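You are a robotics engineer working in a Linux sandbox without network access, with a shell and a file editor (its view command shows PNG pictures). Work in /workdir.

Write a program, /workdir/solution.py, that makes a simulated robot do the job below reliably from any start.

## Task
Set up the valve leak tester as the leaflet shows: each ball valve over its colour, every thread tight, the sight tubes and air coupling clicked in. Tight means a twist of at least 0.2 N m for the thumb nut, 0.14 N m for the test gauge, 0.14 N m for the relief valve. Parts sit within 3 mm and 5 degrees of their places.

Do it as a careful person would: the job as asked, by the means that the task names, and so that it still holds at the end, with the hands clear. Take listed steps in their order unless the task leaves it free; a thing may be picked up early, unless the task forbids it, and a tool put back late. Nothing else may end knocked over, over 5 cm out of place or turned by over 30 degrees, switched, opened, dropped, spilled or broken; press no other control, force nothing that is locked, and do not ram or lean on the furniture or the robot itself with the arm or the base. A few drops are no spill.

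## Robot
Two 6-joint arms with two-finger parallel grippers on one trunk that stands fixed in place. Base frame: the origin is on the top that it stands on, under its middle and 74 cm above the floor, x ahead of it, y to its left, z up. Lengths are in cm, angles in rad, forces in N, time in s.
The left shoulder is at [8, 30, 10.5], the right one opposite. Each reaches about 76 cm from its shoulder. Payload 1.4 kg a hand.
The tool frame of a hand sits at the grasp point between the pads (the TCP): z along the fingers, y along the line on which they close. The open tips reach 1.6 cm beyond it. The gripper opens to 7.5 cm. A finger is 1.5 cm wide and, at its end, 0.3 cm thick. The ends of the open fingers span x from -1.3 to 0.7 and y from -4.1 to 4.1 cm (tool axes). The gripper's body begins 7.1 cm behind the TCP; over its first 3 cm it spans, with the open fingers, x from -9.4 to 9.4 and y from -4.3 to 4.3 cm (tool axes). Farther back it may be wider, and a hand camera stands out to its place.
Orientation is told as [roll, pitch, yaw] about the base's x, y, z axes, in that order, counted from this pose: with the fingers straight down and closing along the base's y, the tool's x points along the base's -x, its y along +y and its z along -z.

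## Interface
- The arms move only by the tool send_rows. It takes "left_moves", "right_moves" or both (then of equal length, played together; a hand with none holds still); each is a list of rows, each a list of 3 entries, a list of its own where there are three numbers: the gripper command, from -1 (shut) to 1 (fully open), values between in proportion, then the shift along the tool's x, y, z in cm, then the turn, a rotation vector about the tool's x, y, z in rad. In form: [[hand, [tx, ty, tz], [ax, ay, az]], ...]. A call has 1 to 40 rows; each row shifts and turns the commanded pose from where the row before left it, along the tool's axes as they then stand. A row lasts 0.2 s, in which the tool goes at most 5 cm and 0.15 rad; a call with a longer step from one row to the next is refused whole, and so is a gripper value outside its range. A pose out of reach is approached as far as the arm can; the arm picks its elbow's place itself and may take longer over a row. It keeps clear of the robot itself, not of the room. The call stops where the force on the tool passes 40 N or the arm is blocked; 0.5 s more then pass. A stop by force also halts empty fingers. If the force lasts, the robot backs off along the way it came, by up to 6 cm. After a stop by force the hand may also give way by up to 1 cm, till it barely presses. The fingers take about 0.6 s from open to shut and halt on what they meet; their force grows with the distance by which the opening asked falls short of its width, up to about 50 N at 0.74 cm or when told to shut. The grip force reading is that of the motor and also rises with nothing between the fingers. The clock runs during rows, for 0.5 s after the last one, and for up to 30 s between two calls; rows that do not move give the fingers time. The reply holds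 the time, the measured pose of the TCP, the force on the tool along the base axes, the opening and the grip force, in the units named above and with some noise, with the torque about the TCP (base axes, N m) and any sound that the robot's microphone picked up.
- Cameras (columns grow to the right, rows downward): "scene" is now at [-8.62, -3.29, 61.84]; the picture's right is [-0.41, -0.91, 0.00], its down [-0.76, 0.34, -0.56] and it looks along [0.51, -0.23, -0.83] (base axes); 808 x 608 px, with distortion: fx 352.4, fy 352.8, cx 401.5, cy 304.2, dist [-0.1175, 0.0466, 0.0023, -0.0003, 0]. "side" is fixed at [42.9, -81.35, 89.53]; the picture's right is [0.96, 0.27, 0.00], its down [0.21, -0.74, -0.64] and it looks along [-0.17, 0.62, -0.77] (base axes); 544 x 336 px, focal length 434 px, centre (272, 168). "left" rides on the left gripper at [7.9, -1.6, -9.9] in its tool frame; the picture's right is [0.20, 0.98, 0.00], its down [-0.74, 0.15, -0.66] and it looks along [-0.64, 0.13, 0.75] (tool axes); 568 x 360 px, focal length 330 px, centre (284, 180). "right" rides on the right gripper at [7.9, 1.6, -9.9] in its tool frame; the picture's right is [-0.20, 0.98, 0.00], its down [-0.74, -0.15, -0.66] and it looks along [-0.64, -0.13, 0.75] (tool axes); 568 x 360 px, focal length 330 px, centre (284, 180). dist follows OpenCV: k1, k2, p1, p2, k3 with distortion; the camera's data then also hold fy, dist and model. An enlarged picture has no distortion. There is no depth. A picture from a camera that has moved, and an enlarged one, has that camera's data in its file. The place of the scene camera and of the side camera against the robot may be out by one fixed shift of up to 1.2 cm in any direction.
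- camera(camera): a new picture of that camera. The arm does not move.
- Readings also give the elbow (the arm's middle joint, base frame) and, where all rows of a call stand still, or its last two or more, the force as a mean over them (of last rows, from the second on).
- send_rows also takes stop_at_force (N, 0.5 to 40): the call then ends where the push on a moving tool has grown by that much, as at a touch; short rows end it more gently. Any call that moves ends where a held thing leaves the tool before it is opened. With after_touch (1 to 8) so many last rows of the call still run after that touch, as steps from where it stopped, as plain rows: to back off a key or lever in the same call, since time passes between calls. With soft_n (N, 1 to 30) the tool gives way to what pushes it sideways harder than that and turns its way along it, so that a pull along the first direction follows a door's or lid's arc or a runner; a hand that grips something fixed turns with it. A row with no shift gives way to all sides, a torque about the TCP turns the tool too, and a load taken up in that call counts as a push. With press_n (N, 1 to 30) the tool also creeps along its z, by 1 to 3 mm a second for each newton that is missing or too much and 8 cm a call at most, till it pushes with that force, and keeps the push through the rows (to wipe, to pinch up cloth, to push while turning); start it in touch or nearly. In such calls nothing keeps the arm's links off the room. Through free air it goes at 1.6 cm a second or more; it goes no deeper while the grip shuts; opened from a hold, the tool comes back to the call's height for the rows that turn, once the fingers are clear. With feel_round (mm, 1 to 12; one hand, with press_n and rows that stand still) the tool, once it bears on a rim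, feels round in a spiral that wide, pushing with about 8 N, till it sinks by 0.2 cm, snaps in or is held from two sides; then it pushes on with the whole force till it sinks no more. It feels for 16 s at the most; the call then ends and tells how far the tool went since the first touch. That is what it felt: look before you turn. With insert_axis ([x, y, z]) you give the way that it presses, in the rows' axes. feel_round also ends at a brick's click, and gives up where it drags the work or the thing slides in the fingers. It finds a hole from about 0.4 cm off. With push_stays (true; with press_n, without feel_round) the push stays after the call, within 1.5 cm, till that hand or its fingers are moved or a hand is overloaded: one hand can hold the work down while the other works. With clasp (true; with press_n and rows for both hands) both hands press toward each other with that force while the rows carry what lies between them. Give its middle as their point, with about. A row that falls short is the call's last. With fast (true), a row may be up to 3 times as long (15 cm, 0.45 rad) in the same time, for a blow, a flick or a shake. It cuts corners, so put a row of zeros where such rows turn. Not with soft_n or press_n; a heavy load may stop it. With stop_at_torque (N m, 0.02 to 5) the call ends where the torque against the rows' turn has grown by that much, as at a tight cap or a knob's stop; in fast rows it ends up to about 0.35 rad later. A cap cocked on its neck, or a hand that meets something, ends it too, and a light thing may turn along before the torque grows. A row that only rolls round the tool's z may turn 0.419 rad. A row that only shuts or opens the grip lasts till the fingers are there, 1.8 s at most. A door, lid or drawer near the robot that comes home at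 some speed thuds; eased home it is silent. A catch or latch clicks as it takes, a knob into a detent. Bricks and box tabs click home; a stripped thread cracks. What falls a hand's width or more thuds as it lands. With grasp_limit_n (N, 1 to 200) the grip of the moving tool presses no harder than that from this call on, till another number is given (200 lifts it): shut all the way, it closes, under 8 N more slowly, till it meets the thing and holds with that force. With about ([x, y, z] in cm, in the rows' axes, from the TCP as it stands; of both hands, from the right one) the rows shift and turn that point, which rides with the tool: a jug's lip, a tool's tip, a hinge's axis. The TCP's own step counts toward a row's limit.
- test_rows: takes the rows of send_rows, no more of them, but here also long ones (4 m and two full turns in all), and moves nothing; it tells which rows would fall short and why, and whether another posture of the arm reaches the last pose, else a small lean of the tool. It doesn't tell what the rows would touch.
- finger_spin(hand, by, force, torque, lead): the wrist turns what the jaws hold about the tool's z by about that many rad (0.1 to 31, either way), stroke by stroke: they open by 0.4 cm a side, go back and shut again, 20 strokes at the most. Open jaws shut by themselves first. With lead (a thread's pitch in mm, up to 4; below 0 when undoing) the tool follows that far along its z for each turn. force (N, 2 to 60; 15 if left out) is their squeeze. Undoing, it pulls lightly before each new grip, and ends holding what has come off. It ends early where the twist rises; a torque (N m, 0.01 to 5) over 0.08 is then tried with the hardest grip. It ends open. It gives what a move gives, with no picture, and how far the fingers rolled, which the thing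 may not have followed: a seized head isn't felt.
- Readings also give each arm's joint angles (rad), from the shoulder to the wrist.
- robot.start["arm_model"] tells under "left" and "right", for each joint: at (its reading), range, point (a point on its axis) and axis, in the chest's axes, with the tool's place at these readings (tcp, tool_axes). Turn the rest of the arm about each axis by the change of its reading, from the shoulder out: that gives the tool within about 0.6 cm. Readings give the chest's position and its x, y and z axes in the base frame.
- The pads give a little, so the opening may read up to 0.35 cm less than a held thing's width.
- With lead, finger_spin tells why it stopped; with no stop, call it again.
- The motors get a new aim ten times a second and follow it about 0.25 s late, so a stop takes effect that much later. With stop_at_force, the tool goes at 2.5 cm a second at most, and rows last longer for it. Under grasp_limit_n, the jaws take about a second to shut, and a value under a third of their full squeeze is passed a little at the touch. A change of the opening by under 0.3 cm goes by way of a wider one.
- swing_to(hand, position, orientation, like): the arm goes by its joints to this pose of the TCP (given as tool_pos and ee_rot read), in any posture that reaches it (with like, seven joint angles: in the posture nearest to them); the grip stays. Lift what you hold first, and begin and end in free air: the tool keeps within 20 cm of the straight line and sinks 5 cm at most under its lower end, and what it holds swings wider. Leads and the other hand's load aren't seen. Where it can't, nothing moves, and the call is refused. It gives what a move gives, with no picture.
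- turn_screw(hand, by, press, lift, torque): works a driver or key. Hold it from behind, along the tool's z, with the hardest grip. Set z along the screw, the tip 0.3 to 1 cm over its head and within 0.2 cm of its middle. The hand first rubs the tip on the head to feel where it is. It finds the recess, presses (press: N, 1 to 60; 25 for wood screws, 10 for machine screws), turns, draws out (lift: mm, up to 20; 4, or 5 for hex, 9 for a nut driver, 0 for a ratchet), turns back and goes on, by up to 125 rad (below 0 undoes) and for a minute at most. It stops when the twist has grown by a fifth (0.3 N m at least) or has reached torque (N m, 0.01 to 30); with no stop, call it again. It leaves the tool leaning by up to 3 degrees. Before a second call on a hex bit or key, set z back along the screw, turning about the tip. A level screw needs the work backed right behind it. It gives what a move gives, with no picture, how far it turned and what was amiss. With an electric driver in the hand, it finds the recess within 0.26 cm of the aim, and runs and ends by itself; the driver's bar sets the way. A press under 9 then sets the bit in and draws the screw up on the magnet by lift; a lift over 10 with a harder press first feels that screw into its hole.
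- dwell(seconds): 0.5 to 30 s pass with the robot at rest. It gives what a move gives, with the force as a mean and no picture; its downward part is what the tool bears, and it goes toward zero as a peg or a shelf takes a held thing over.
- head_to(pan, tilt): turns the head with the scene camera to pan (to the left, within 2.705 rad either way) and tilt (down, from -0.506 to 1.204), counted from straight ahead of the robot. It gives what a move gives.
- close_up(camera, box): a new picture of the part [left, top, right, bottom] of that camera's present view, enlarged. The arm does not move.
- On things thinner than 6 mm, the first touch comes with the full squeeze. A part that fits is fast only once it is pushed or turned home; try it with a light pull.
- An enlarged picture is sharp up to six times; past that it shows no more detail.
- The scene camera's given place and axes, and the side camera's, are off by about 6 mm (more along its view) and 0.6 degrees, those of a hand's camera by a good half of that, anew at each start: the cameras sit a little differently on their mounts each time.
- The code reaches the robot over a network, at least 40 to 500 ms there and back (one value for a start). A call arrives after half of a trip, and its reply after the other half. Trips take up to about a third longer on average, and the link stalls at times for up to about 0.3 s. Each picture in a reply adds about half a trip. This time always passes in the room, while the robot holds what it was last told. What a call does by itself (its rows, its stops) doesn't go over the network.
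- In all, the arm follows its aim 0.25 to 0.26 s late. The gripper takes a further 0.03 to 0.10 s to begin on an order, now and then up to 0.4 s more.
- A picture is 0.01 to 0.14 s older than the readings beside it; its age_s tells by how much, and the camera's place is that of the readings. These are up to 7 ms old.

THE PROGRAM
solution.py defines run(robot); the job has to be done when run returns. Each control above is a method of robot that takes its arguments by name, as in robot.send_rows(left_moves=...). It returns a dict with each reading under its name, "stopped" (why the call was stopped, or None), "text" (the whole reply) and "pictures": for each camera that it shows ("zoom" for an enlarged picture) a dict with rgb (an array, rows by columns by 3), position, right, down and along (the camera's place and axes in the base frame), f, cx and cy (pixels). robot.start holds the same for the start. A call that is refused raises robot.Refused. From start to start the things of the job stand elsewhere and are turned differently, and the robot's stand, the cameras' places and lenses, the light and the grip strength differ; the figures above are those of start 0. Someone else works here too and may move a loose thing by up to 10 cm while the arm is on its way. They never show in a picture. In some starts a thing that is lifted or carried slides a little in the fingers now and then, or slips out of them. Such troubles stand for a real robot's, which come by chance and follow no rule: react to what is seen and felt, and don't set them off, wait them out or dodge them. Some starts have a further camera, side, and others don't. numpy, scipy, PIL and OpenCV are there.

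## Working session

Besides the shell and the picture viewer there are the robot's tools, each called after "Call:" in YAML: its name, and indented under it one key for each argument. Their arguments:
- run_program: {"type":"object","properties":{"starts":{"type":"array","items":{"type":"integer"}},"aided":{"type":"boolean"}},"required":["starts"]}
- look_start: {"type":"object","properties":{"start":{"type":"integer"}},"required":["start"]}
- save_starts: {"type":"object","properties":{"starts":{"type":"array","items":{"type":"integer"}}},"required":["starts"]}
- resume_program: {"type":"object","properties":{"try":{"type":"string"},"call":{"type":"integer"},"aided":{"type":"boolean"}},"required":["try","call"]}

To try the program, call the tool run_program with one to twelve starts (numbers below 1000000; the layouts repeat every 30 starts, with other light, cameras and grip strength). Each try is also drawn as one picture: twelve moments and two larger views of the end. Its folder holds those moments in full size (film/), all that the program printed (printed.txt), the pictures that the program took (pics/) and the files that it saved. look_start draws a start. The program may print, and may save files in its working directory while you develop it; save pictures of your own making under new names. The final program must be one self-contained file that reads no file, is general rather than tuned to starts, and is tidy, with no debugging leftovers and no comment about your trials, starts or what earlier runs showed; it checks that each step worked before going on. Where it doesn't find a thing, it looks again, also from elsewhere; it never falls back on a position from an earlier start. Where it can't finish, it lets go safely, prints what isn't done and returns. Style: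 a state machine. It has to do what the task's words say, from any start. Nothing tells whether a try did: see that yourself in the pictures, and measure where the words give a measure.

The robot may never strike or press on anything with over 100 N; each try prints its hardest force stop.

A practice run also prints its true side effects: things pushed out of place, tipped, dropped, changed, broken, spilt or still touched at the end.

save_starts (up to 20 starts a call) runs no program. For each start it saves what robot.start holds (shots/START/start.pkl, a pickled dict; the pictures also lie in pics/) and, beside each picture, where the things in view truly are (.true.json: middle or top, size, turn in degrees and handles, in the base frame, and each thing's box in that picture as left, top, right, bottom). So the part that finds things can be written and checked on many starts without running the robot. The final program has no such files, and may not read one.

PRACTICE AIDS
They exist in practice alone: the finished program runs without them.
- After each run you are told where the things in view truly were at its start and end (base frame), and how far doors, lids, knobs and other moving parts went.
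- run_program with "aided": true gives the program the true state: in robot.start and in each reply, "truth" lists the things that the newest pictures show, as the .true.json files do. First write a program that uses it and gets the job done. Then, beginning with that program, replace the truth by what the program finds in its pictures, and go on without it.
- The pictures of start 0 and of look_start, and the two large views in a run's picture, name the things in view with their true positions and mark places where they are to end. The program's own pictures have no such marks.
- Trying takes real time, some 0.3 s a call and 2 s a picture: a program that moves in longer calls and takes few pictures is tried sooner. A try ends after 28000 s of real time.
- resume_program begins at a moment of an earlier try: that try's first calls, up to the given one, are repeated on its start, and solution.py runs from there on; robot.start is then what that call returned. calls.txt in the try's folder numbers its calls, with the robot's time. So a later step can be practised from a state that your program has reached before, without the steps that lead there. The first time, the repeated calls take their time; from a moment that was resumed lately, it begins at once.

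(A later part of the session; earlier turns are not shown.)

```bash
cd /workdir && cat src/f_arm.py dev.py full.py
```

```text
# ---------------------------------------------------------------- the arm

FULL_OPENING = 7.5
FINGERTIP = 1.78
POST = np.array([(0, 0, 2, 5.5), (0, 0, 8, 5.2), (-1, 0, 13, 3), (-2.5, 0, 17, 3), (-4, 0, 21, 3), (-6, 0, 25, 3)])


class Setback(Exception):
    """A step did not work; the state machine decides what to do about it."""


def box_distance(points, low, high):
    outside = np.maximum(np.array(low) - points, points - np.array(high))
    return norm(outside.clip(0)) + outside.max(-1).clip(None, 0)


def between(start, end, share):
    turn = turn_of(start[:3, :3].T @ end[:3, :3])
    return frame(start[:3, 3] + share * (end[:3, 3] - start[:3, 3]), start[:3, :3] @ rot(share * turn))


def halted(reply):
    return bool(reply.get('stopped')) or 'out of reach' in reply['text']


class Arm:
    """Moves the true tool pose.  Each joint is led by the amount that friction makes it lag."""
    JOINT_MARGIN = .05

    def __init__(self, robot, hand, world):
        self.robot, self.hand, self.kinematics = robot, hand, Kinematics(hand)
        self.reading = robot.start
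        self.joints = self.kinematics.from_reading(self.read('joint angles'))
        self.given_mount = inverse(self.kinematics.forward(self.joints)) @ View.given_pose(robot.start['pictures'][hand])
        self.tool = Tool(world, self.kinematics, self.joints)
        self.camera = Node(world, 'hand camera', self.tool, self.given_mount, (.3, .3, .3, .005, .005, .005))
        self.fingers = {side: Node(world, 'finger', self.tool, frame(), FIXED, finger_shape(side)) for side in (-1, 1)}
        self.links = [Node(world, name, None, frame(), FIXED) for name in ('upper arm', 'forearm')]
        self.lag, self.sides = np.zeros(6), np.zeros(6)
        self.lag_scale = np.ones((2, 6))
        self.load, self.load_point = 0., np.zeros(3)
        self.aim, self.aim_known = self.joints, False
        self.width, self.rows, self.last_leg = FULL_OPENING, [], np.zeros(6)
        self.sounds = ''
        self.take(robot.start)

    def read(self, name):
        return self.reading[f'{self.hand}_{name}']

    def take(self, reply):
        """Takes over the readings of a reply."""
        self.reading = reply
        self.sounds += ''.join(line for line in reply['text'].splitlines() if line.startswith('heard'))
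        self.aim_known &= not halted(reply)
        self.joints = self.kinematics.from_reading(self.read('joint angles'))
        self.tool.set_joints(self.joints, self.sides)
        for side, finger in self.fingers.items():
            finger.put(self.tool, frame([0, side * self.read('opening') / 2, 0]), (0, .03, 0, 0, 0, 0))
        for link, balls in zip(self.links, self.balls(self.joints)):
            link.shape = Balls(balls)
        if self.aim_known:
            self.lag += self.aim - self.aim_for(self.joints)
        else:
            self.aim = self.aim_for(self.joints)
        self.planned = self.pose()
        return reply

    def pose(self):
        return self.tool.pose()

    def aim_for(self, joints):
        """The command that holds these joint angles against friction and the upward force on the tool."""
        return joints + self.lag - self.kinematics.yielding(joints, self.load, self.load_point)

    def balls(self, joints):
        """The room that the arm takes up, below and beyond its elbow."""
        tool, (base, shoulder, elbow, pitch, wrist, _), _ = self.kinematics.chain(joints)
        hand = np.c_[apply(tool, [(-4, -6, -8), (-4, 0, -8), (-4, 6, -8), (-2, -3, -3), (-2, 3, -3), (7, 0, -11)]),
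                     (4.5, 5, 4.5, 3.5, 3.5, 3.5)]
        return (np.vstack([np.linspace([*base[:2], 1, 4.6], [*shoulder, 5.3], 5), np.linspace([*shoulder, 4], [*elbow, 6.5], 9)]),
                np.vstack([np.linspace([*elbow, 7], [*pitch, 6], 8), np.linspace([*pitch, 6], [*wrist, 6], 3), hand]))

    def reaches(self, pose, margin=JOINT_MARGIN):
        return self.kinematics.margin(self.tool.joints_for(pose, np.zeros(6))) > margin

    def leaned(self, pose):
        """The pose, with the fingers leaning outward or inward as little as brings it within reach."""
        bearing = self.kinematics.bearing(pose[:3, 3])
        for lean in sorted(np.arange(-20, 48) * .025, key=lambda lean: abs(lean - .001)):
            candidate = frame(pose[:3, 3], rot(-lean * rot_z(bearing)[:, 1]) @ pose[:3, :3])
            if self.reaches(candidate):
                return candidate
        raise Setback('a place is out of reach')

    def body_gap(self, pose, opening, balls):
        """The least distance of the gripper's body and camera from these balls."""
        points, half = apply(inverse(pose), balls[:, :3]), 3.2 + .83 * opening
        body = box_distance(points, (-8.7, -half, -12), (.1, half, -5.7))
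        camera = norm(points - [7.7, -1.9 * self.kinematics.side, -12]) - 1.3
        return (np.minimum(body, camera) - balls[:, 3]).min()

    def robot_gap(self, pose, opening):
        base, shoulder, elbow = self.kinematics.chain(self.tool.joints_for(pose, np.zeros(6)))[1][:3]
        own = np.vstack([np.linspace(base * [1, 1, 0], base + 3.7 * UP, 6), np.linspace(shoulder, elbow, 10)])
        return self.body_gap(pose, opening, np.vstack([np.c_[own, np.full(len(own), 5.15)], POST]))

    def finger_gap(self, pose, opening, points):
        points = apply(inverse(pose), points)
        return min(((points - [0, side * opening / 2, 0]) @ planes[:, :3].T + planes[:, 3]).max(1).min()
                   for side, finger in self.fingers.items() for planes in finger.shape.blocks)

    def usual_lag(self, joints):
        return np.array([6, 4 + 1.6 * abs(self.kinematics.weight_torques(joints)[1]), 14, 9, 6, 9]) / 1000

    def row(self, shift=(0, 0, 0), turn=(0, 0, 0)):
        return [float(2 * self.width / FULL_OPENING - 1), [float(x) for x in shift], [float(x) for x in turn]]

    def plan(self, poses, speed=1.):
        """Queues the rows of one leg through these poses, starting and ending softly."""
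        if not self.aim_known:
            self.regain_aim()
        stations, sides = [self.joints], self.sides
        for pose in poses:
            sides = np.clip(sides + (self.tool.joints_for(pose, sides) - stations[-1]) / .004, -1, 1)
            stations.append(self.tool.joints_for(pose, sides))
        stations = np.array(stations)
        if min(self.kinematics.margin(joints) for joints in stations[1:]) < 0:
            raise Setback('a place is out of reach')
        lengths = [0.]
        for start, end in zip(stations, stations[1:]):
            _, origins, axes = self.kinematics.chain((start + end) / 2)
            tool = self.kinematics.forward((start + end) / 2)[:3, 3]
            shift, turn = (end - start) @ np.cross(axes, tool - origins), (end - start) @ axes
            lengths.append(lengths[-1] + max(norm(shift) / 3.8, norm(turn) / .13, np.abs(end - start).max() / .16, 1e-6))
        count = 2
        while True:
            steps = speed * np.minimum(np.minimum(np.arange(1, count + 1) / 2.5, (np.arange(count, 0, -1) / 4) ** 1.5), 1)
            if steps.sum() >= lengths[-1]:
                break
            count += 1
        for length in np.cumsum(steps) / steps.sum() * lengths[-1]:
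            self.step_to(np.array([np.interp(length, lengths, column) for column in stations.T]))
        self.sides, self.last_leg, self.planned = sides, stations[-1] - stations[-2], poses[-1]

    def step_to(self, joints):
        change = joints - self.joints
        most = self.usual_lag(joints) * self.lag_scale[(change > 0).astype(int), range(6)]
        wanted = np.sign(change) * most - self.lag
        self.lag = self.lag + wanted * np.clip(20 * np.abs(change) / (np.abs(wanted) + 1e-9), 0, 1)
        start, end = self.kinematics.forward(self.aim), self.kinematics.forward(self.aim_for(joints))
        whole = inverse(start) @ end
        count = int(max(norm(whole[:3, 3]) / 4.9, norm(turn_of(whole[:3, :3])) / .147)) + 1
        for index in range(count):
            part = inverse(between(start, end, index / count)) @ between(start, end, (index + 1) / count)
            self.rows.append(self.row(part[:3, 3], turn_of(part[:3, :3])))
        self.joints, self.aim = joints, self.aim_for(joints)

    def plan_line(self, pose, speed=1., lean=False):
        count = int(norm(pose[:3, 3] - self.planned[:3, 3]) / 1.5) + 1
        poses = [between(self.planned, pose, (index + 1) / count) for index in range(count)]
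        self.plan([self.leaned(step) for step in poses] if lean else poses, speed)

    def send(self, free=True, **options):
        """Plays the queued rows; from a move through free air it learns how far each joint lags."""
        rows, self.rows, goal = self.rows + [self.row()], [], self.planned
        for first in range(0, len(rows), 40):
            reply = self.robot.send_rows(**{f'{self.hand}_moves': rows[first:first + 40]}, **options)
            if halted(reply):
                self.take(reply)
                return False
        self.take(reply)
        if free and norm(self.miss(goal)) > .5:
            self.aim_known = False
        if self.aim_known and free:
            for joint in np.flatnonzero(np.abs(self.last_leg) > .004):
                way = int(self.last_leg[joint] > 0)
                seen = self.lag[joint] * (2 * way - 1) / self.usual_lag(self.joints)[joint]
                self.lag_scale[way, joint] += .4 * (np.clip(seen, .2, 2.2) - self.lag_scale[way, joint])
        self.last_leg = np.zeros(6)
        return True

    def go(self, free=True):
        if not self.send(free):
            raise Setback('the arm was stopped on its way')

    def regain_aim(self):
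        """After a stop or a wide miss the commanded pose is in doubt; a swing on the spot sets it anew."""
        self.lag = np.clip(self.lag, -self.usual_lag(self.joints), self.usual_lag(self.joints))
        self.aim = np.clip(self.aim_for(self.joints), Kinematics.LOW + .01, Kinematics.HIGH - .01)
        pose = self.kinematics.forward(self.aim)
        angles = Rotation.from_matrix(pose[:3, :3] @ FINGERS_DOWN).as_euler('xyz')
        reply = self.robot.swing_to(hand=self.hand, position=pose[:3, 3].tolist(), orientation=angles.tolist())
        self.aim_known = True
        self.take(reply)

    def miss(self, pose, point=(0, 0, FINGERTIP)):
        return apply(self.pose(), point) - apply(pose, point)

    def settle(self, pose, tolerance=.15, point=(0, 0, FINGERTIP)):
        """Corrects until a point of the tool is where the pose puts it."""
        for _ in range(3):
            if norm(self.miss(pose, point) * [1, 1, .4]) < tolerance:
                break
            self.plan([pose], .15)
            self.go(free=False)

    def set_width(self, width, **options):
        self.width, self.rows = width, []
        self.take(self.robot.send_rows(**{f'{self.hand}_moves': [self.row()]}, **options))
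        return self.read('opening')

    def plan_load(self, load, rows=4):
        """Queues rows that build up a downward push (or take up a weight, if below 0) where the tool stands."""
        if not self.aim_known:
            self.regain_aim()
        for self.load in np.linspace(self.load, load, rows + 1)[1:]:
            self.step_to(self.joints)
# ---- development wrapper: logging, overlays, checkpoints
import pickle, os, sys, time, json
np.set_printoptions(suppress=True,linewidth=220,precision=3)
LOG=open('log.txt','a'); STATE={'n':0,'job':None,'calls':0,'truth':[]}
def note(*a):
    j=STATE['job']; LOG.write(f"[{STATE['calls']} {j.arm.reading['clock'] if j and j.arm else 0:.0f}] "+' '.join(f'{x:.3f}' if isinstance(x,(float,np.floating)) else str(x) for x in a)+'\n'); LOG.flush()
class Spy:
    def __init__(s,r): s._r=r; s.start=r.start; s.Refused=r.Refused; STATE['truth']=r.start.get('truth',[])
    def __getattr__(s,k):
        f=getattr(s._r,k)
        def g(**a):
            r=f(**a); STATE['calls']+=1
            if r.get('truth'): STATE['truth']=r['truth']
            if k not in('camera','close_up'):
                h=STATE['job'].arm.hand; rows=a.get(h+'_moves',[])
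                extra=[l for l in r['text'].split('\n') if l and 'joints allow' not in l and not any(l.startswith(p) for p in ('clock','left_','right_','chest','head'))]
                note(' ',k,len(rows) or '',{x:(np.round(y,2).tolist() if isinstance(y,list) else y) for x,y in a.items() if x not in('left_moves','right_moves','hand','position','orientation')} or '','t',r.get('clock'),'F',r.get(h+'_contact_force'),'M',r.get(h+'_moment'),'o',r.get(h+'_opening'),r.get(h+'_gripper_force'),*extra)
            return r
        return g
_fit=World.fit
def fit(self,view,things,least=.55,keep=True,anew=False):
    before=[apply(inverse(view.eye.pose()),t.place()) for t in things[:1]]; t0=time.process_time()
    q=_fit(self,view,things,least,keep,anew); r=self.rate(view,things)
    if not q and keep and r[2]>=25 and STATE.get('dumps',0)<25 and STATE['job'] is not None:
        STATE['dumps']=STATE.get('dumps',0)+1; _P(open(f'fail_{view.no:03d}_{things[0].name[:5]}.pkl','wb')).dump((STATE['job'],view.picture,view.eye,view.mat,things))
    d=view.eye.pose()[:3,:3]@(apply(inverse(view.eye.pose()),things[0].place())-before[0])
    (things[0].name=='finger' and q>.7) or note('fit',getattr(view,'no',''),things[0].name,len(things),round(q,2),'rate',np.round(r,2),'moved',np.round(d,2),f'{time.process_time()-t0:.1f}s')
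    if not hasattr(view,'over'): view.over=cv2.resize(view.rgb[:,:,::-1],None,fx=2,fy=2,interpolation=cv2.INTER_CUBIC)
    if keep:
        for s in self.sights(view,things):
            for p in s.edge_pixels()[0]: cv2.circle(view.over,tuple(np.round(((p+.5)*2-.5)*16).astype(int)),12,(0,255,255) if q else (0,0,255),-1,cv2.LINE_AA,4)
        cv2.imwrite(f'v{view.no:03d}.jpg',view.over)
    return q
World.fit=fit
_view=View.__init__
def vinit(self,*a): _view(self,*a); self.picture=a[0]; self.no=STATE['n']; STATE['n']+=1
View.__init__=vinit
_send=Arm.send
def send(self,*a,**o):
    goal=self.planned; q0=self.kinematics.from_reading(self.read('joint angles')); want=self.joints; l0=getattr(self,'l0',q0*0); l1=self.lag; ok=_send(self,*a,**o); self.l0=self.lag; open('lag.txt','a').write(json.dumps([x.tolist() for x in (q0,want,self.joints,l0,l1,self.lag)])+'\n'); note('   miss',np.round(self.miss(goal),2),'deg',np.round(np.degrees(turn_of(self.pose()[:3,:3]@goal[:3,:3].T)),1),'lag',(self.lag*1000).round().astype(int),'at',np.round(self.pose()[:3,3],1)); return ok
Arm.send=send
def vs_truth(job):
    names={'valve':'ball valve','plate':'clamp plate','nut':'thumb nut','gauge':'test gauge','relief valve':'relief valve','tube':'sight tube'}; o=[]
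    for n in job.world.nodes:
        c=[np.array([*t['centre'][:2],t['foot_top_z'][1]]) for t in STATE['truth'] if t['name']==names.get(n.name)]
        if c:
            p=apply(n.pose(),[0,0,KINDS[n.name].top]); d=min((p-x for x in c),key=norm)
            if norm(d)<2.5: o.append(f'{n.name[:5]}{np.round(d,1).tolist()}')
    note('vs truth',*o)
class _P(pickle.Pickler):
    def persistent_id(s,o):
        if isinstance(o,Spy): return 'robot'
        if isinstance(o,Kind): return 'kind  '+[k for k,v in KINDS.items() if v is o][0]
        if isinstance(o,type) and globals().get(o.__name__) is o and o.__module__==__name__: return 'class '+o.__name__
def save(job,tag):
    _P(open(f"ck_{STATE['calls']}_{tag}.pkl",'wb')).dump((job,STATE['n'],STATE['calls'])); note('checkpoint',tag)
def restore(robot,path):
    u=pickle.Unpickler(open(path,'rb')); u.persistent_load=lambda k: robot if k=='robot' else KINDS[k[6:]] if k[:4]=='kind' else globals()[k[6:]]
    job,STATE['n'],STATE['calls']=u.load(); STATE['job']=job; return job
_search=search
def search(view,thing,*a):
    t0=time.process_time(); f=_search(view,thing,*a); note('search',view.no,thing.name,[(round(float(q),2),p[:2,3].round(1).tolist()) for q,p in f if q>.4],f'{time.process_time()-t0:.1f}s'); return f
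def true_of(name,p):
    c=[t for t in STATE['truth'] if t['name']==name]
    return min(c,key=lambda t:norm(np.array(t['centre'])-p)) if c else None
def guarded(f):
    def run(robot):
        import traceback
        try: f(Spy(robot))
        except Exception as e: note(traceback.format_exc()); print('ERR',repr(e))
    return run
def look_at(job,tag,size=10):
    v=job.bench.look(); z=job.bench.look_closer(v,job.part.place(),size); cv2.imwrite(f'z_{tag}.png',z.rgb[:,:,::-1])
_run=Job.run
def _wrap(name):
    f=getattr(Job,name)
    def g(self):
        note('STATE',name,self.seat.label if self.steps and self.seat else '')
        if name in('recover','look_for','give_up') or name=='place' and self.seat.label in('clamp plate','thumb nut 1','gauge','air coupling') and not self.setbacks:
            import traceback; name=='place' or note(STATE.get('why','')); save(self,name)
            if name!='place':
                note('TRUTH',[(t['name'],t['centre'],t['yaw'],t['tilt']) for t in STATE['truth']])
        try: return f(self)
        except Exception as e:
            import traceback; note('SETBACK',repr(e),[f'{x.name}:{x.lineno}' for x in traceback.extract_tb(e.__traceback__)[1:]]); raise
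    g.__name__=name; setattr(Job,name,g)
for _n in 'survey place pick_up carry align insert click let_go run_down tighten look_for recover park give_up'.split(): _wrap(_n)
_sh=Job.seated_height
def _seated(self):
    h=_sh(self); note('SEATED',h,self.part.local[:3,3],lean_of(self.part.local)); return h
Job.seated_height=_seated
_bt=Job.bring_to
def _bring(self,h,free=False):
    _bt(self,h,free); note('OFF',h,self.part.place()-self.seat_pose()[:3,3],'lean',lean_of(self.part.pose()),'held',self.part.local[:3,3])
Job.bring_to=_bring
@guarded
def run(robot):
    if RESUME: job=restore(robot,RESUME[0]); job.steps=[(getattr(job,s.__name__),t) for s,t in job.steps]; job.survey=getattr(job,RESUME[1]); job.run(); return
    job=STATE['job']=Job(robot); job.run()
RESUME=None
```

```bash
cd /workdir && cat src/g_job.py
```

```text
# ---------------------------------------------------------------- the bench

POCKETS = [(x, y) for x in (-4.6, 0, 4.6) for y in (-2.3, 2.3)]
SQUARES = np.array([(x + .65, -2.83, -.9) for x in HOLES])


@dataclass(eq=False)
class Kind:
    """A kind of part and how it is handled; heights are counted from the shoulder on which it sits."""
    model: object
    width: float            # between the fingers
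    tips: float             # height of the fingertips
    top: float
    lead_in: float          # height over its seat at which it first touches
    rest: float = 0.        # height over its seat at which it comes to rest, not yet screwed or clicked in
    squeeze: float = 30.
    spare: float = .7       # gap to each open finger
    weight: float = 0.
    pitch: float = 0.
    twist: float = 0.       # N m that count as tight
    clicks: bool = False

    @property
    def opening(self):
        return self.width + 2 * self.spare


KINDS = {'valve': Kind(lambda: valve_shape(ANY_VALVE), 1.3, .55, 1.7, 1.7),
         'plate': Kind(plate_shape, 4.4, .15, 1.2, 3., squeeze=60, spare=.5, weight=2.8),
         'nut': Kind(nut_shape, 2.75, .5, 1.5, 1.75, rest=.7, pitch=.125, twist=.2),
         'gauge': Kind(gauge_shape, 4.2, 1.1, 2.8, 1.05, rest=.28, pitch=.09, twist=.14),
         'relief valve': Kind(relief_shape, 2.6, 1.3, 3.05, 1.05, rest=.28, pitch=.09, twist=.14),
         'coupling': Kind(coupling_shape, 1.7, .7, 2.45, 1.1, rest=.75, clicks=True),
         'tube': Kind(tube_shape, 2.05, 3.2, 5.3, 1.3, rest=.3, spare=.55, clicks=True)}


class Part(Node):
    """A thing that has to go to a seat on the manifold."""

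    def __init__(self, world, name, parent, local):
        self.kind = KINDS[name]
        super().__init__(world, name, parent, local, SEATED, self.kind.model())
        self.colour = np.zeros(len(VALVE_COLOURS))


class Bench:
    """What is known of the things on the bench, and the means to look at them."""
    AWAY = np.array([-200, 0, 0])

    def __init__(self, robot):
        self.robot, self.world = robot, World()
        self.mats, self.scene_given = {}, None
        self.scene_camera = Node(self.world, 'scene camera', None, frame(), FIXED)
        self.manifold = Node(self.world, 'manifold', None, frame(self.AWAY + BLOCK_TOP * UP), FIXED, manifold_shape())
        self.plate = Part(self.world, 'plate', None, frame(self.AWAY + 1.2 * UP))
        self.nuts = [Part(self.world, 'nut', None, frame(self.AWAY)) for _ in STUDS]
        self.trays = [self.new_tray('valve tray', (6.8, 4.4, 2.3), POCKETS, ['valve'] * 6),
                      self.new_tray('tube tray', (6.8, 4.4, 1.6), POCKETS, ['tube'] * 6),
                      self.new_tray('fitting tray', (6.6, 1.7, 1.7), [(-5, 0), (0, 0), (5, 0)],
                                    ['relief valve', 'gauge', 'coupling'])]
        self.parts = [node for node in self.world.nodes if isinstance(node, Part)]
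        self.strip = np.zeros((6, len(VALVE_COLOURS)))
        view = self.view_of('scene', robot.start['pictures']['scene'])
        place = search(view, self.manifold, (30, 0), 55, .6, 36)[0][1][:3, 3]
        self.arm = Arm(robot, 'left' if place[1] > 0 else 'right', self.world)
        self.heading = self.arm.kinematics.bearing(place)
        self.middle = self.arm.kinematics.around(self.heading, 15, 0)
        self.cells = self.middle + np.mgrid[-65:66, -65:66, 0:1].reshape(3, -1).T
        self.seen_bare, self.seen_covered = np.zeros((2, len(self.cells)), bool)
        self.walls = np.zeros((0, 3))

    def new_tray(self, name, size, pockets, parts):
        tray = Node(self.world, name, None, frame(self.AWAY + size[2] * UP), FIXED, tray_shape(*size, pockets))
        for pocket, part in zip(pockets, parts):
            Part(self.world, part, tray, frame([*pocket, 0]))
        return tray

    def view_of(self, camera, picture, whole=True):
        if whole and camera not in self.mats:
            colour = mat_colour(picture['rgb'])
            if colour is not None:
                self.mats[camera] = colour
        given = View.given_pose(picture)
        if camera == 'scene':
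            if self.scene_given is None or np.abs(given - self.scene_given).max() > .02:
                self.scene_given = given
                self.scene_camera.put(None, given, (.8, .8, 1., .01, .01, .01))
            eye = self.scene_camera
        else:
            self.arm.tool.set_joints(self.arm.kinematics.solve(given @ inverse(self.arm.given_mount)), self.arm.sides)
            eye = self.arm.camera
        return View(picture, self.mats.get(camera, self.mats['scene']), eye)

    def look(self, camera=None):
        camera = camera or self.arm.hand
        view = self.view_of(camera, self.robot.camera(camera=camera)['pictures'][camera])
        if camera == 'scene':
            self.note_cover(view)
        else:
            self.world.fit(view, list(self.arm.fingers.values()), .65)
        return view

    def look_closer(self, view, centre, size):
        """An enlarged picture of what lies within a size around a point."""
        camera = 'scene' if view.eye is self.scene_camera else self.arm.hand
        depth = apply(inverse(view.eye.pose()), centre)[2]
        half = np.minimum(view.size / view.size[0] * max(size * view.focal / depth, view.size[0] / 6), view.size) / 2
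        middle = np.clip(view.project(centre), half, view.size - half)
        box = [int(value) for value in (*(middle - half), *(middle + half))]
        return self.view_of(camera, self.robot.close_up(camera=camera, box=box)['pictures']['zoom'], whole=False)

    def shown(self, view, points):
        return view.contains(view.project(points)) & unhidden(self.world.screens(view.eye), view.eye.place(), points)

    def note_cover(self, view):
        """Notes where the scene camera sees the bare mat and where something else."""
        shown = self.shown(view, self.cells)
        bare = view.colour_at(view.project(self.cells[shown]), MAT) > .3
        self.seen_bare[shown] |= bare
        self.seen_covered[shown] |= ~bare

    def raise_walls(self):
        """Whatever covers the mat and is no known thing is taken to be as tall as a bin."""
        known = [node for node in self.world.nodes if node.shape and node.name != 'forearm']
        foreign = self.seen_covered & ~self.seen_bare & (norm(self.cells - self.arm.kinematics.base * [1, 1, 0]) > 14)
        foreign &= unhidden([(node.shape, inverse(node.pose())) for node in known], self.scene_camera.place(), self.cells)
        grid = cv2.morphologyEx(foreign.reshape(131, 131).astype(np.uint8), cv2.MORPH_OPEN, np.ones((7, 7)))
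        cells = self.cells[grid.ravel() > 0]
        cells = cells[(cells[:, :2].round() % 2 == 0).all(1)]
        self.walls = np.vstack([cells + height * UP for height in (3, 8, 12)])

    def obstacles(self, skip=()):
        return np.vstack([apply(node.pose(), node.shape.bumps) for node in self.world.nodes
                          if node.shape and node.parent is not self.arm.tool and node not in skip])

    def fit(self, view, thing, least=.6, anew=False):
        """Fits a thing and what sits on it, and notes the colours that show."""
        match = self.world.fit(view, thing.family(), least, anew=anew)
        if match and thing is self.manifold:
            self.read_strip(view)
        for valve in thing.family() if match else ():
            if valve.name == 'valve':
                pixels = self.world.sights(view, [valve])[0].spot_pixels()[0]
                valve.colour += [view.colour_at(pixels, colour).sum() / 16 for colour in VALVE_COLOURS]
        return match

    def read_strip(self, view):
        pose, eye = self.manifold.pose(), view.eye.place()
        for square, votes in zip(SQUARES, self.strip):
            points = apply(pose, square + np.mgrid[-1:2, 0:1, -1:2].reshape(3, -1).T * .25)
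            fineness = unit(points[4] - eye) @ pose[:3, 1] * view.focal / norm(points[4] - eye)
            if fineness > 4 and self.shown(view, points).all():
                votes += [view.colour_at(view.project(points), colour).mean() for colour in VALVE_COLOURS]

    def spot(self, view, thing):
        """Searches a view for a loose thing and confirms it by its edges."""
        before, small = thing.local, thing.name == 'nut'
        for member in thing.family():
            member.colour = np.zeros(len(VALVE_COLOURS))
        others = np.array([apply(part.pose(), 1.5 * UP) for part in self.parts if part not in thing.family()])
        thing.put(None, shifted(before, self.AWAY), FIXED)
        for score, pose in search(view, thing, self.middle, 55, .3 if small else .4, 1 if small else 72):
            ray = unit(apply(pose, 1.5 * UP) - view.eye.place())
            if score < .6 or small and norm(np.cross(others - view.eye.place(), ray)).min() < 2.2:
                continue
            thing.put(None, pose, ROUGHLY_PLACED)
            if self.world.sights(view, [thing])[0].share < (.6 if thing is self.manifold else .8 if thing is self.plate else .4):
                continue
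            size = 2.6 * norm(thing.shape.spots[:, :2]).max() + 7
            close = self.look_closer(view, pose[:3, 3], size) if view.eye is self.scene_camera else view
            if thing is self.manifold:
                ways, matches = [pose, pose @ frame(axes=rot_z(PI))], []
                for way in ways:
                    thing.put(None, way, ROUGHLY_PLACED)
                    matches.append(self.world.fit(close, [thing], keep=False))
                thing.put(None, ways[np.argmax(matches)], ROUGHLY_PLACED)
            if self.fit(close, thing, .68, anew=True):
                if thing is not self.manifold:
                    thing.loosen((.3, .3, .5, .005, .005, 0))
                return True
        thing.put(None, before, ROUGHLY_PLACED)
        return False


# ---------------------------------------------------------------- ways and grips

YAWS = np.radians(np.arange(-110, 111, 10))
TILTS = (0, .15, -.15, .3, -.3, .45, -.45, .6, -.6, .75, .9)


class Planner:
    """Chooses poses that keep the wide gripper clear of the robot and of the things."""

    def __init__(self, bench):
        self.bench, self.arm, self.kinematics = bench, bench.arm, bench.arm.kinematics

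    def awkwardness(self, pose, opening, points):
        """A cost for standing here: high near the robot, near other things and near the joints' ends."""
        arm, walls = self.arm, self.bench.walls
        margin = self.kinematics.margin(arm.tool.joints_for(pose, np.zeros(6)))
        if margin < arm.JOINT_MARGIN + .01:
            return np.inf
        cost = 10 * max(.2 - margin, 0) + 4 * max(2.5 - arm.robot_gap(pose, opening), 0) ** 2
        points, walls = (some[norm(some[:, :2] - pose[:2, 3]) < 16] for some in (points, walls))
        if len(points):
            cost += 20 * max(.6 - arm.finger_gap(pose, opening, points), 0)
            cost += 8 * max(1.5 - arm.body_gap(pose, opening, np.c_[points, np.zeros(len(points))]), 0) ** 2
        if len(walls):
            cost += max(1.5 - arm.body_gap(pose, opening, np.c_[walls, np.ones(len(walls))]), 0)
        return cost

    def stances(self, part, pose):
        """The poses that are the same to a part as this one, each with a cost."""
        if part.name == 'plate':
            return [(0, pose)]
        return [(.4 * abs(yaw), frame(pose[:3, 3], rot_z(self.kinematics.bearing(pose[:3, 3]) + yaw))) for yaw in YAWS]

    @staticmethod
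    def grip(kind, tilt=0., offset=0., turn=0.):
        """The tool's pose in the frame of the part that it holds."""
        axes = rot_z(turn) @ rot_y(-tilt) @ FINGERS_DOWN
        height = kind.tips + .5 * abs(np.sin(tilt)) + .5 * np.cos(tilt)
        return frame(np.array([offset, 0, height]) - (FINGERTIP - .5) * axes[:, 2], axes)

    def best_stance(self, part, pose, grip, points, rise):
        best = (np.inf, None)
        for cost, stance in sorted(self.stances(part, pose), key=lambda option: option[0]):
            if cost < best[0]:
                cost += self.awkwardness(stance @ grip, part.kind.opening, points)
            if cost < best[0]:
                cost += .5 * self.awkwardness(shifted(stance @ grip, rise * UP), part.kind.opening, points)
            if cost < best[0]:
                best = (cost, stance)
        return best

    def best_grip(self, part, seat):
        """A grip that serves both for taking and for placing a part, and the stance for taking it."""
        kind, points = part.kind, self.bench.obstacles(skip=[part])
        ways = product(TILTS, (0, -1, 1, -2, 2), (0, PI)) if part.name == 'plate' else product(TILTS, [0], [0])
        rise, best = max(kind.top - kind.tips, kind.lead_in) + .5, (np.inf, None, None)
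        for cost, way in sorted((6 * abs(way[0]) + way[1] ** 2, way) for way in ways):
            if cost < best[0]:
                grip = self.grip(kind, *way)
                taking, stance = self.best_stance(part, part.pose(), grip, points, kind.top - kind.tips + .8)
                cost += taking + self.best_stance(part, seat, grip, points, rise)[0]
                if cost < best[0]:
                    best = (cost, grip, stance)
        if best[0] == np.inf:
            raise Setback(f'the {part.name} is out of reach')
        return best[1:]

    def round_part(self, part, yaw):
        """The tool's pose for turning an upright part, at a yaw from the outward direction."""
        place = part.place() + .1 * UP
        return frame(place, rot_z(self.kinematics.bearing(place) + yaw)) @ self.grip(part.kind)

    def stroke(self, part):
        """The first and the last yaw of the longest free clockwise turn round a part."""
        yaws, points = np.linspace(1.9, -1.9, 39), self.bench.obstacles(skip=[part])
        costs = np.array([self.awkwardness(self.round_part(part, yaw), part.kind.opening, points) for yaw in yaws])
        for allowed in (2, 5, 9, 14):
            runs = np.flatnonzero(np.diff(np.r_[0, costs < allowed, 0])).reshape(-1, 2)
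            first, last = max(runs, key=np.diff, default=(0, 0))
            if last - first > 10:
                return yaws[first], yaws[last - 1]
        raise Setback(f'there is no room to turn the {part.name}')

    def vantage(self, points, facing=UP, yaw=0., width=FULL_OPENING):
        """A pose, with about this yaw, from which the hand's camera sees most of these points well."""
        arm, kinematics, options = self.arm, self.kinematics, []
        bearings = kinematics.bearing(points.mean(0)) + np.linspace(-1.4, 1.4, 15)
        for bearing, distance, height, turn in product(bearings, range(12, 43, 5), (10.5, 14.5), YAWS[1::2]):
            pose = kinematics.pose(kinematics.around(bearing, distance, height), turn)
            camera = pose @ arm.camera.local
            seen, rays = apply(inverse(camera), points), camera[:3, 3] - points
            inside = (np.abs(seen[:, 0]) < .78 * seen[:, 2]) & (np.abs(seen[:, 1] + .08 * seen[:, 2]) < .4 * seen[:, 2])
            worth = inside * np.sqrt((16 * rays @ facing / norm(rays) ** 2).clip(0, 1))
            options.append((20 * (1 - worth.mean()) + 2 * abs(turn - yaw), pose, worth))
        obstacles, best = self.bench.obstacles(), (np.inf, None)
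        for cost, pose, worth in sorted(options, key=lambda option: option[0]):
            if cost < best[0]:
                base = Balls(arm.balls(kinematics.solve(pose))[0])
                cost += 20 * (worth * base.hides(apply(pose, arm.camera.local[:3, 3]), points)).mean()
                best = min(best, (cost + 3 * self.awkwardness(pose, width, obstacles), pose), key=lambda option: option[0])
        return best[1]

    def travel(self, pose, width=None, speed=1.):
        """Up, across at a height that clears everything on the way, and down."""
        arm, kinematics = self.arm, self.kinematics
        start, carried = arm.planned, [node for node in self.bench.parts if node.parent is arm.tool]
        ends = [(kinematics.bearing(end[:3, 3]), kinematics.distance(end[:3, 3])) for end in (start, pose)]
        track = np.array([kinematics.around(*polar, 0) for polar in np.linspace(*ends, 40)])
        points = self.bench.obstacles()
        aside = norm(points[:, None, :2] - track[:, :2]).min(1)
        for berth in (4.7, .7):
            needs = [(6, FINGERTIP)] + [(norm(part.shape.bumps[:, :2]).max() + berth,
                                         part.local[2, 3] + min(part.kind.lead_in, 1.7)) for part in carried]
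            height = max(points[aside < radius, 2].max(initial=2) + 1.2 + hanging for radius, hanging in needs)
            if kinematics.distance(pose[:3, 3]) > 20 or arm.reaches(shifted(pose, max(height - pose[2, 3], 0) * UP)):
                break
        if start[2, 3] < height - .3:
            arm.plan_line(shifted(start, (height - start[2, 3]) * UP), speed, lean=True)
        arm.width = arm.width if width is None else width
        over = arm.leaned(shifted(pose, max(height - pose[2, 3], 0) * UP))
        arm.plan(self.way_across(arm.planned, over), speed)
        if over[2, 3] > pose[2, 3] + .01:
            arm.plan([arm.leaned(between(shifted(pose, (over[2, 3] - pose[2, 3]) * UP), pose, share))
                      for share in (.25, .5, .75)] + [pose], .7 * speed)
        arm.go()

    def way_across(self, start, end):
        """Poses on a curve round the arm's base, bulging out or in where the hand would near the robot."""
        arm, kinematics = self.arm, self.kinematics
        first, last = kinematics.solve(start), kinematics.solve(end)
        count = int(np.abs(last - first).max() / .12) + 2
        opening = max(arm.width, arm.read('opening'))

        def gap(pose):
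            own = arm.robot_gap(pose, opening)
            if self.bench.plate.parent is not arm.tool:
                return own
            rim = apply(pose @ self.bench.plate.local, self.bench.plate.shape.bumps)[:, :2]
            return min(own, norm(rim - kinematics.base[:2]).min() - 5.5, norm(rim).min() - 6)
        wanted = min(gap(start), gap(end), 2.)
        ways = []
        for bulge in (0, 3, -3, 6, -6, 9):
            poses = []
            for share in np.arange(1, count) / count:
                pose = kinematics.forward(first + share * (last - first))
                pose[2, 3] = start[2, 3] + share * (end[2, 3] - start[2, 3])
                outward = rot_z(kinematics.bearing(pose[:3, 3]))[:, 0]
                poses.append(arm.leaned(shifted(pose, bulge * min(4 * share, 4 - 4 * share, 1) * outward)))
            ways.append((min(gap(pose) for pose in poses), poses))
            if ways[-1][0] > wanted - .3:
                break
        return max(ways, key=lambda way: way[0])[1] + [end]
```

```bash
cd /workdir && cat src/h_job.py
```

```text
# ---------------------------------------------------------------- the job

PLATE_TOP = FLANGE + PLATE_THICKNESS
WASHER = .09


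class Seat:
    """A place on the manifold and the part that goes there."""

    def __init__(self, label, name, *place):
        self.label, self.name, self.local = label, name, frame(np.add(place, (0, .03, 0)))
        self.part = None


class Job:
    """The state machine.  Each state does one thing, checks it and returns the next state."""
    SETBACKS_PER_STEP = 8

    def __init__(self, robot):
        self.bench = Bench(robot)
        self.robot, self.arm, self.world = robot, self.bench.arm, self.bench.world
        self.planner = Planner(self.bench)
        self.valve_seats = [Seat(f'ball valve {i + 1}', 'valve', x, 0, 0) for i, x in enumerate(HOLES)]
        left, right = (Seat(f'thumb nut {i + 1}', 'nut', x, 0, PLATE_TOP) for i, x in enumerate(STUDS))
        gauge, relief = (Seat(name, name, *PORTS[name], WASHER) for name in ('gauge', 'relief valve'))
        clicked = [Seat('air coupling', 'coupling', *PORTS['coupling'], 0)]
        clicked += [Seat(f'sight tube {i + 1}', 'tube', x, 0, PLATE_TOP) for i, x in enumerate(HOLES)]
        # The plate rocks on the valves, so both nuts come down on it before either is tightened.
        self.steps = [(self.survey, None),
                      *[(self.place, seat) for seat in self.valve_seats],
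                      (self.place, Seat('clamp plate', 'plate', 0, 0, FLANGE)),
                      *[(state, seat) for seat in (left, right) for state in (self.place, self.run_down)],
                      (self.tighten, right), (self.tighten, left),
                      *[(state, seat) for seat in (gauge, relief) for state in (self.place, self.run_down, self.tighten)],
                      *[(self.place, seat) for seat in clicked],
                      (self.park, None)]
        self.setbacks, self.catches, self.grip, self.stance, self.idle_twists = 0, 0, None, None, []

    @property
    def seat(self):
        return self.steps[0][1]

    @property
    def part(self):
        return self.seat.part

    def run(self):
        state = self.survey
        while state:
            try:
                state = state()
            except (Setback, self.robot.Refused) as trouble:
                print(f'Setback: {trouble}.')
                self.setbacks += 1
                if state == self.give_up:
                    break
                state = self.recover if self.setbacks < self.SETBACKS_PER_STEP else self.give_up
        for state, seat in self.steps:
            print('Not done:', state.__name__.replace('_', ' '), seat.label if seat else '')
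        if not self.steps:
            print('The leak tester is set up.')

    def next_step(self):
        self.steps.pop(0)
        self.setbacks = self.catches = 0
        return self.steps[0][0] if self.steps else None

    # ------------------------------------------------------------ looking

    def lookouts(self):
        """Pauses where the arm stands, and then at one place after the other round its base."""
        arm, kinematics = self.arm, self.arm.kinematics
        yield
        for turn in (1, -1, 0, 1.6, -1.6, .5, -.5):
            pose = kinematics.pose(kinematics.around(self.bench.heading + turn * kinematics.side, 22, 15))
            if self.planner.awkwardness(pose, arm.width, self.bench.obstacles()) < 4:
                self.planner.travel(pose)
                yield

    def find(self, things):
        for _ in self.lookouts():
            for camera in (self.arm.hand, 'scene'):
                view = self.bench.look(camera)
                things = [thing for thing in things if not self.bench.spot(view, thing)]
                if not things:
                    return
        raise Setback(f'the {things[0].name} is not to be seen')

    def see_manifold(self, points, facing=UP, yaw=0., width=FULL_OPENING):
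        bench, pose = self.bench, self.bench.manifold.pose()
        self.planner.travel(self.planner.vantage(apply(pose, points), pose[:3, :3] @ facing, yaw, width), width)
        view = bench.look()
        return bench.fit(view, bench.manifold, .65) or bench.spot(view, bench.manifold)

    def calibrate(self):
        points = self.bench.manifold.shape.spots[:, :3]
        views = ((points, 0, 7.5), (points[points[:, 0] < 3], 1.4, 4.5), (points[points[:, 0] > -3], -1.4, 2.))
        if sum(bool(self.see_manifold(some, UP, yaw, width)) for some, yaw, width in views) < 2:
            raise Setback('the hand camera does not see the manifold')

    def read_colours(self):
        for yaw in (0, 1.5, -1.5, .7, -.7):
            unread = self.bench.strip.max(1) < .7
            if unread.any():
                self.see_manifold(SQUARES[unread], np.array([0, -1., 0]), yaw)
        if (self.bench.strip.max(1) < .4).sum() > 1:
            raise Setback('the colours on the manifold cannot be read')

    def still_there(self):
        """Looks whether the loose part stands where it was, and refines its place."""
        owner = self.part.parent or self.part
        owner.loosen((.15, .15, .12, .003, .003, .01))
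        view = self.bench.look()
        return self.bench.fit(view, owner, .62) and self.world.rate(view, [self.part])[0] > .5

    def look_at_held(self):
        """Measures how the part sits in the fingers, where it may have slid, and where its seat is."""
        view, part = self.bench.look(), self.part
        long = part.name == 'plate'
        part.loosen((.03, .01, .03, .005, .01, .003 * long))
        steady, covariance = self.world.fit(view, [part], keep=False), self.world.covariance.copy()
        part.loosen((.5, .02, .5, .02, .2, .02 * long))
        if self.world.fit(view, [part], keep=False) < steady + .04:
            self.world.covariance = covariance
        seen = self.world.fit(view, [part])
        self.bench.fit(view, self.bench.manifold)
        if not seen:
            raise Setback(f'the {part.name} is not seen in the fingers')

    def seated_height(self):
        """Measures how high the part stands over its seat."""
        view, part = self.bench.look(), self.part
        self.bench.fit(view, self.bench.manifold) or self.world.fit(view, [part])
        offset = part.local[:3, 3] - self.seat.local[:3, 3]
        if self.world.rate(view, [part])[0] < .5 or norm(offset[:2]) > .25 or lean_of(part.local) > .07:
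            raise Setback(f'the {part.name} is not on its seat')
        return offset[2]

    # ------------------------------------------------------------ small moves

    def seat_pose(self):
        return self.bench.manifold.pose() @ self.seat.local

    def tool_over_seat(self, height):
        """The tool's pose that stands the held part upright at a height over its seat."""
        return shifted(self.seat_pose() @ self.stance, height * UP) @ inverse(self.part.local)

    def height(self):
        return (self.part.place() - self.seat_pose()[:3, 3])[2]

    def bring_to(self, height, free=False):
        self.arm.plan_line(self.tool_over_seat(height), .3)
        self.arm.go(free)

    def push(self, force):
        self.arm.plan_load(force - self.part.kind.weight, 3)
        self.arm.go(free=False)

    def rise(self, by):
        self.arm.plan_line(shifted(self.arm.pose(), by * UP), .6, lean=True)
        self.arm.go()

    def holding(self):
        kind = self.part.kind
        return self.arm.width == 0 and kind.width - .45 < self.arm.read('opening') < kind.width + .25

    def grasp(self, squeeze):
        self.arm.set_width(0, grasp_limit_n=squeeze)
        if not self.holding():
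            raise Setback(f'the fingers missed the {self.part.name}')

    def reach_round(self, yaw):
        """Brings the open fingers down round the seated part."""
        arm, kind = self.arm, self.part.kind
        pose = self.planner.round_part(self.part, yaw)
        self.planner.travel(arm.leaned(shifted(pose, (kind.top - kind.tips + .8) * UP)), kind.opening)
        self.seated_height()
        arm.settle(arm.leaned(shifted(self.planner.round_part(self.part, yaw), (kind.top - kind.tips + .8) * UP)), .4)
        arm.plan_line(self.planner.round_part(self.part, yaw), .5, lean=True)
        arm.go()

    def turn(self, start, end):
        yaws = np.linspace(start, end, int(abs(end - start) / .1) + 2)[1:]
        self.arm.plan([self.planner.round_part(self.part, yaw) for yaw in yaws])
        self.arm.go(free=self.arm.width > 0)
        return self.arm.read('moment')[2]

    # ------------------------------------------------------------ states

    def survey(self):
        bench = self.bench
        missing = [bench.manifold, bench.plate, *bench.trays, *bench.nuts]
        for _ in self.lookouts():
            view = bench.look('scene')
            missing = [thing for thing in missing if not bench.spot(view, thing)]
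            if bench.manifold not in missing:
                break
        else:
            raise Setback('the manifold is not to be seen')
        bench.raise_walls()
        self.calibrate()
        if missing:
            self.find(missing)
            bench.raise_walls()
        self.read_colours()
        return self.next_step

    def choose(self):
        """The loose part for this seat: the valve of its colour, else the one that lies nearest."""
        loose = [part for part in self.bench.parts if part.name == self.seat.name and part.parent is not self.bench.manifold]
        loose.sort(key=lambda part: norm(part.place() - self.seat_pose()[:3, 3]))
        if self.seat.name != 'valve':
            return loose[0]
        squares = self.bench.strip[self.valve_seats.index(self.seat):] + .02
        valves = np.array([valve.colour for valve in loose]) + .02
        alike = (squares / squares.sum(1, keepdims=True)) @ (valves / valves.sum(1, keepdims=True)).T
        return loose[linear_sum_assignment(alike.round(1), maximize=True)[1][0]]

    def place(self):
        """Chooses a part and takes the open hand over it."""
        self.seat.part = part = self.choose()
        kind = part.kind
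        if part.name == 'plate' and part.pose()[:3, 0] @ self.seat_pose()[:3, 0] < 0:
            part.local = part.local @ frame(axes=rot_z(PI))
        self.grip, stance = self.planner.best_grip(part, self.seat_pose())
        part.local = part.local @ inverse(part.pose()) @ stance
        self.planner.travel(shifted(part.pose() @ self.grip, (kind.top - kind.tips + .8) * UP), kind.opening)
        if not self.still_there():
            return self.look_for
        return self.pick_up if self.choose().colour.argmax() == part.colour.argmax() else self.place

    def pick_up(self):
        arm, part, kind = self.arm, self.part, self.part.kind
        over = shifted(part.pose() @ self.grip, (kind.top - kind.tips + .5) * UP)
        arm.settle(over, .6)
        arm.plan_line(over, .5)
        arm.plan_line(part.pose() @ self.grip, .5)
        arm.go()
        if not self.still_there():
            raise Setback(f'the {part.name} has moved')
        arm.settle(part.pose() @ self.grip, .2)
        self.grasp(kind.squeeze)
        local = inverse(arm.pose()) @ part.pose()
        local[1, 3] = 0
        part.put(arm.tool, local, (.1, .03, .08, .015, .03, .015 * (part.name == 'plate')))
        arm.load_point = local[:3, 3]
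        arm.plan_load(-kind.weight, 2)
        self.rise(min(kind.lead_in, 1.7) + .8)
        self.look_at_held()
        return self.carry

    def carry(self):
        arm, part, kind = self.arm, self.part, self.part.kind
        cost, stance = self.planner.best_stance(part, self.seat_pose(), inverse(part.local), self.bench.obstacles(),
                                                kind.lead_in + .5)
        if cost == np.inf:
            raise Setback(f'the {part.name} sits askew in the fingers')
        self.stance = inverse(self.seat_pose()) @ stance
        self.planner.travel(arm.leaned(self.tool_over_seat(kind.lead_in + 1.2)), speed=.6 if kind.weight else 1)
        self.look_at_held()
        return self.align

    def align(self):
        kind = self.part.kind
        self.bring_to(kind.lead_in + .4, free=not self.catches)
        self.look_at_held()
        self.arm.settle(self.tool_over_seat(kind.lead_in + .2), .12, self.part.local[:3, 3])
        return self.insert

    def insert(self):
        """Lowers the part by short steps, so that the soft arm pushes only gently where it catches."""
        kind = self.part.kind
        self.arm.sounds = ''
        while self.height() > kind.rest + .15:
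            before = self.height()
            self.bring_to(max(before - .65, kind.rest - .2))
            if kind.weight:
                self.look_at_held()
            if self.height() > before - .12 or lean_of(self.part.pose()) > (.04 if kind.weight else .12):
                self.catches += 1
                if self.catches % 5 == 0:
                    raise Setback(f'the {self.part.name} does not go in')
                return self.align
        return self.click if kind.clicks else self.let_go

    def click(self):
        """Pushes harder step by step until the catch is heard."""
        for force in (4, 9, 14, 19, 24):
            if 'snap' not in self.arm.sounds:
                self.arm.plan_load(force, 1)
                self.bring_to(max(self.height() - .25, -.1))
        if 'snap' not in self.arm.sounds:
            raise Setback(f'the {self.part.name} has not clicked in')
        self.arm.plan_load(2, 2)
        self.bring_to(self.height())
        return self.let_go

    def let_go(self):
        arm, part, kind = self.arm, self.part, self.part.kind
        if kind.weight:
            self.push(kind.weight)
        arm.set_width(kind.opening)
        arm.load = 0
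        rest = kind.rest if kind.pitch else 0
        part.put(self.bench.manifold, shifted(self.seat.local @ self.stance, rest * UP), (.1, .1, .15, .02, .02, 0))
        self.rise(kind.top - kind.tips + 1)
        if self.seated_height() > rest + .25 or 'pop' in arm.sounds:
            raise Setback(f'the {part.name} stands too high')
        return self.next_step

    def run_down(self):
        """Spins the part down its thread, stroke by stroke, until it all but touches."""
        arm, part, kind = self.arm, self.part, self.part.kind
        first, last = self.planner.stroke(part)
        self.reach_round(first)
        expected = np.inf
        for _ in range(int(2 * kind.rest / kind.pitch * 2 * PI / (first - last)) + 3):
            height = self.seated_height()
            angle = min((height - .02) / kind.pitch * 2 * PI, first - last)
            if angle < .6 or expected < height < .1:
                return self.next_step
            expected = height - .4 * angle / (2 * PI) * kind.pitch
            self.grasp(14)
            self.idle_twists.append(self.turn(first, first - angle))
            arm.set_width(kind.opening)
            part.local[2, 3] -= angle / (2 * PI) * kind.pitch
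            part.loosen((0, 0, .03, 0, 0, 0))
            self.turn(first - angle, first)
        raise Setback(f'the {part.name} does not take its thread')

    def tighten(self):
        """Turns on in small steps until the twist, beyond the joints' friction, is twice what is asked."""
        arm, kind = self.arm, self.part.kind
        friction = np.median(self.idle_twists)
        first, last = self.planner.stroke(self.part)
        self.reach_round(first)
        for _ in range(int(16 / (first - last)) + 1):
            self.grasp(200)
            yaw, twist = first, .1
            while yaw > last and twist < 2 * kind.twist:
                step = min(.07 if twist > .06 else .25, yaw - last + .01)
                twist, yaw = self.turn(yaw, yaw - step) - friction, yaw - step
            arm.set_width(kind.opening)
            if twist >= 2 * kind.twist:
                break
            self.turn(yaw, first)
        self.rise(kind.top - kind.tips + 1)
        self.part.loosen((0, 0, .1, 0, 0, 0))
        if self.seated_height() > .15 or twist < 2 * kind.twist:
            raise Setback(f'the {self.part.name} does not come tight')
        return self.next_step

    def look_for(self):
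        self.find([self.part.parent or self.part])
        raise Setback(f'the {self.part.name} was not where it had been seen')

    def recover(self):
        """Gets the hand clear and takes the step up again where that is possible."""
        arm, part = self.arm, self.seat and self.part
        arm.rows = []
        arm.aim_known = False
        arm.take(self.robot.dwell(seconds=.5))
        if part and part.parent is arm.tool:
            if not self.holding():
                self.bench.look('scene'); self.bench.look(); raise NotImplementedError('dropped')
            arm.load = -part.kind.weight
            self.rise(max(part.kind.lead_in + 1.2 - self.height(), .5))
            self.look_at_held()
            return self.carry
        arm.load = 0
        if part:
            arm.set_width(part.kind.opening)
            self.rise(3)
            if part.parent is self.bench.manifold and self.steps[0][0] == self.place:
                raise NotImplementedError('badly seated')
        return self.steps[0][0]

    def park(self):
        for _ in zip(range(2), self.lookouts()):
            pass
        return self.next_step

    def give_up(self):
        self.arm.set_width(FULL_OPENING)


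def run(robot):
    Job(robot).run()
```

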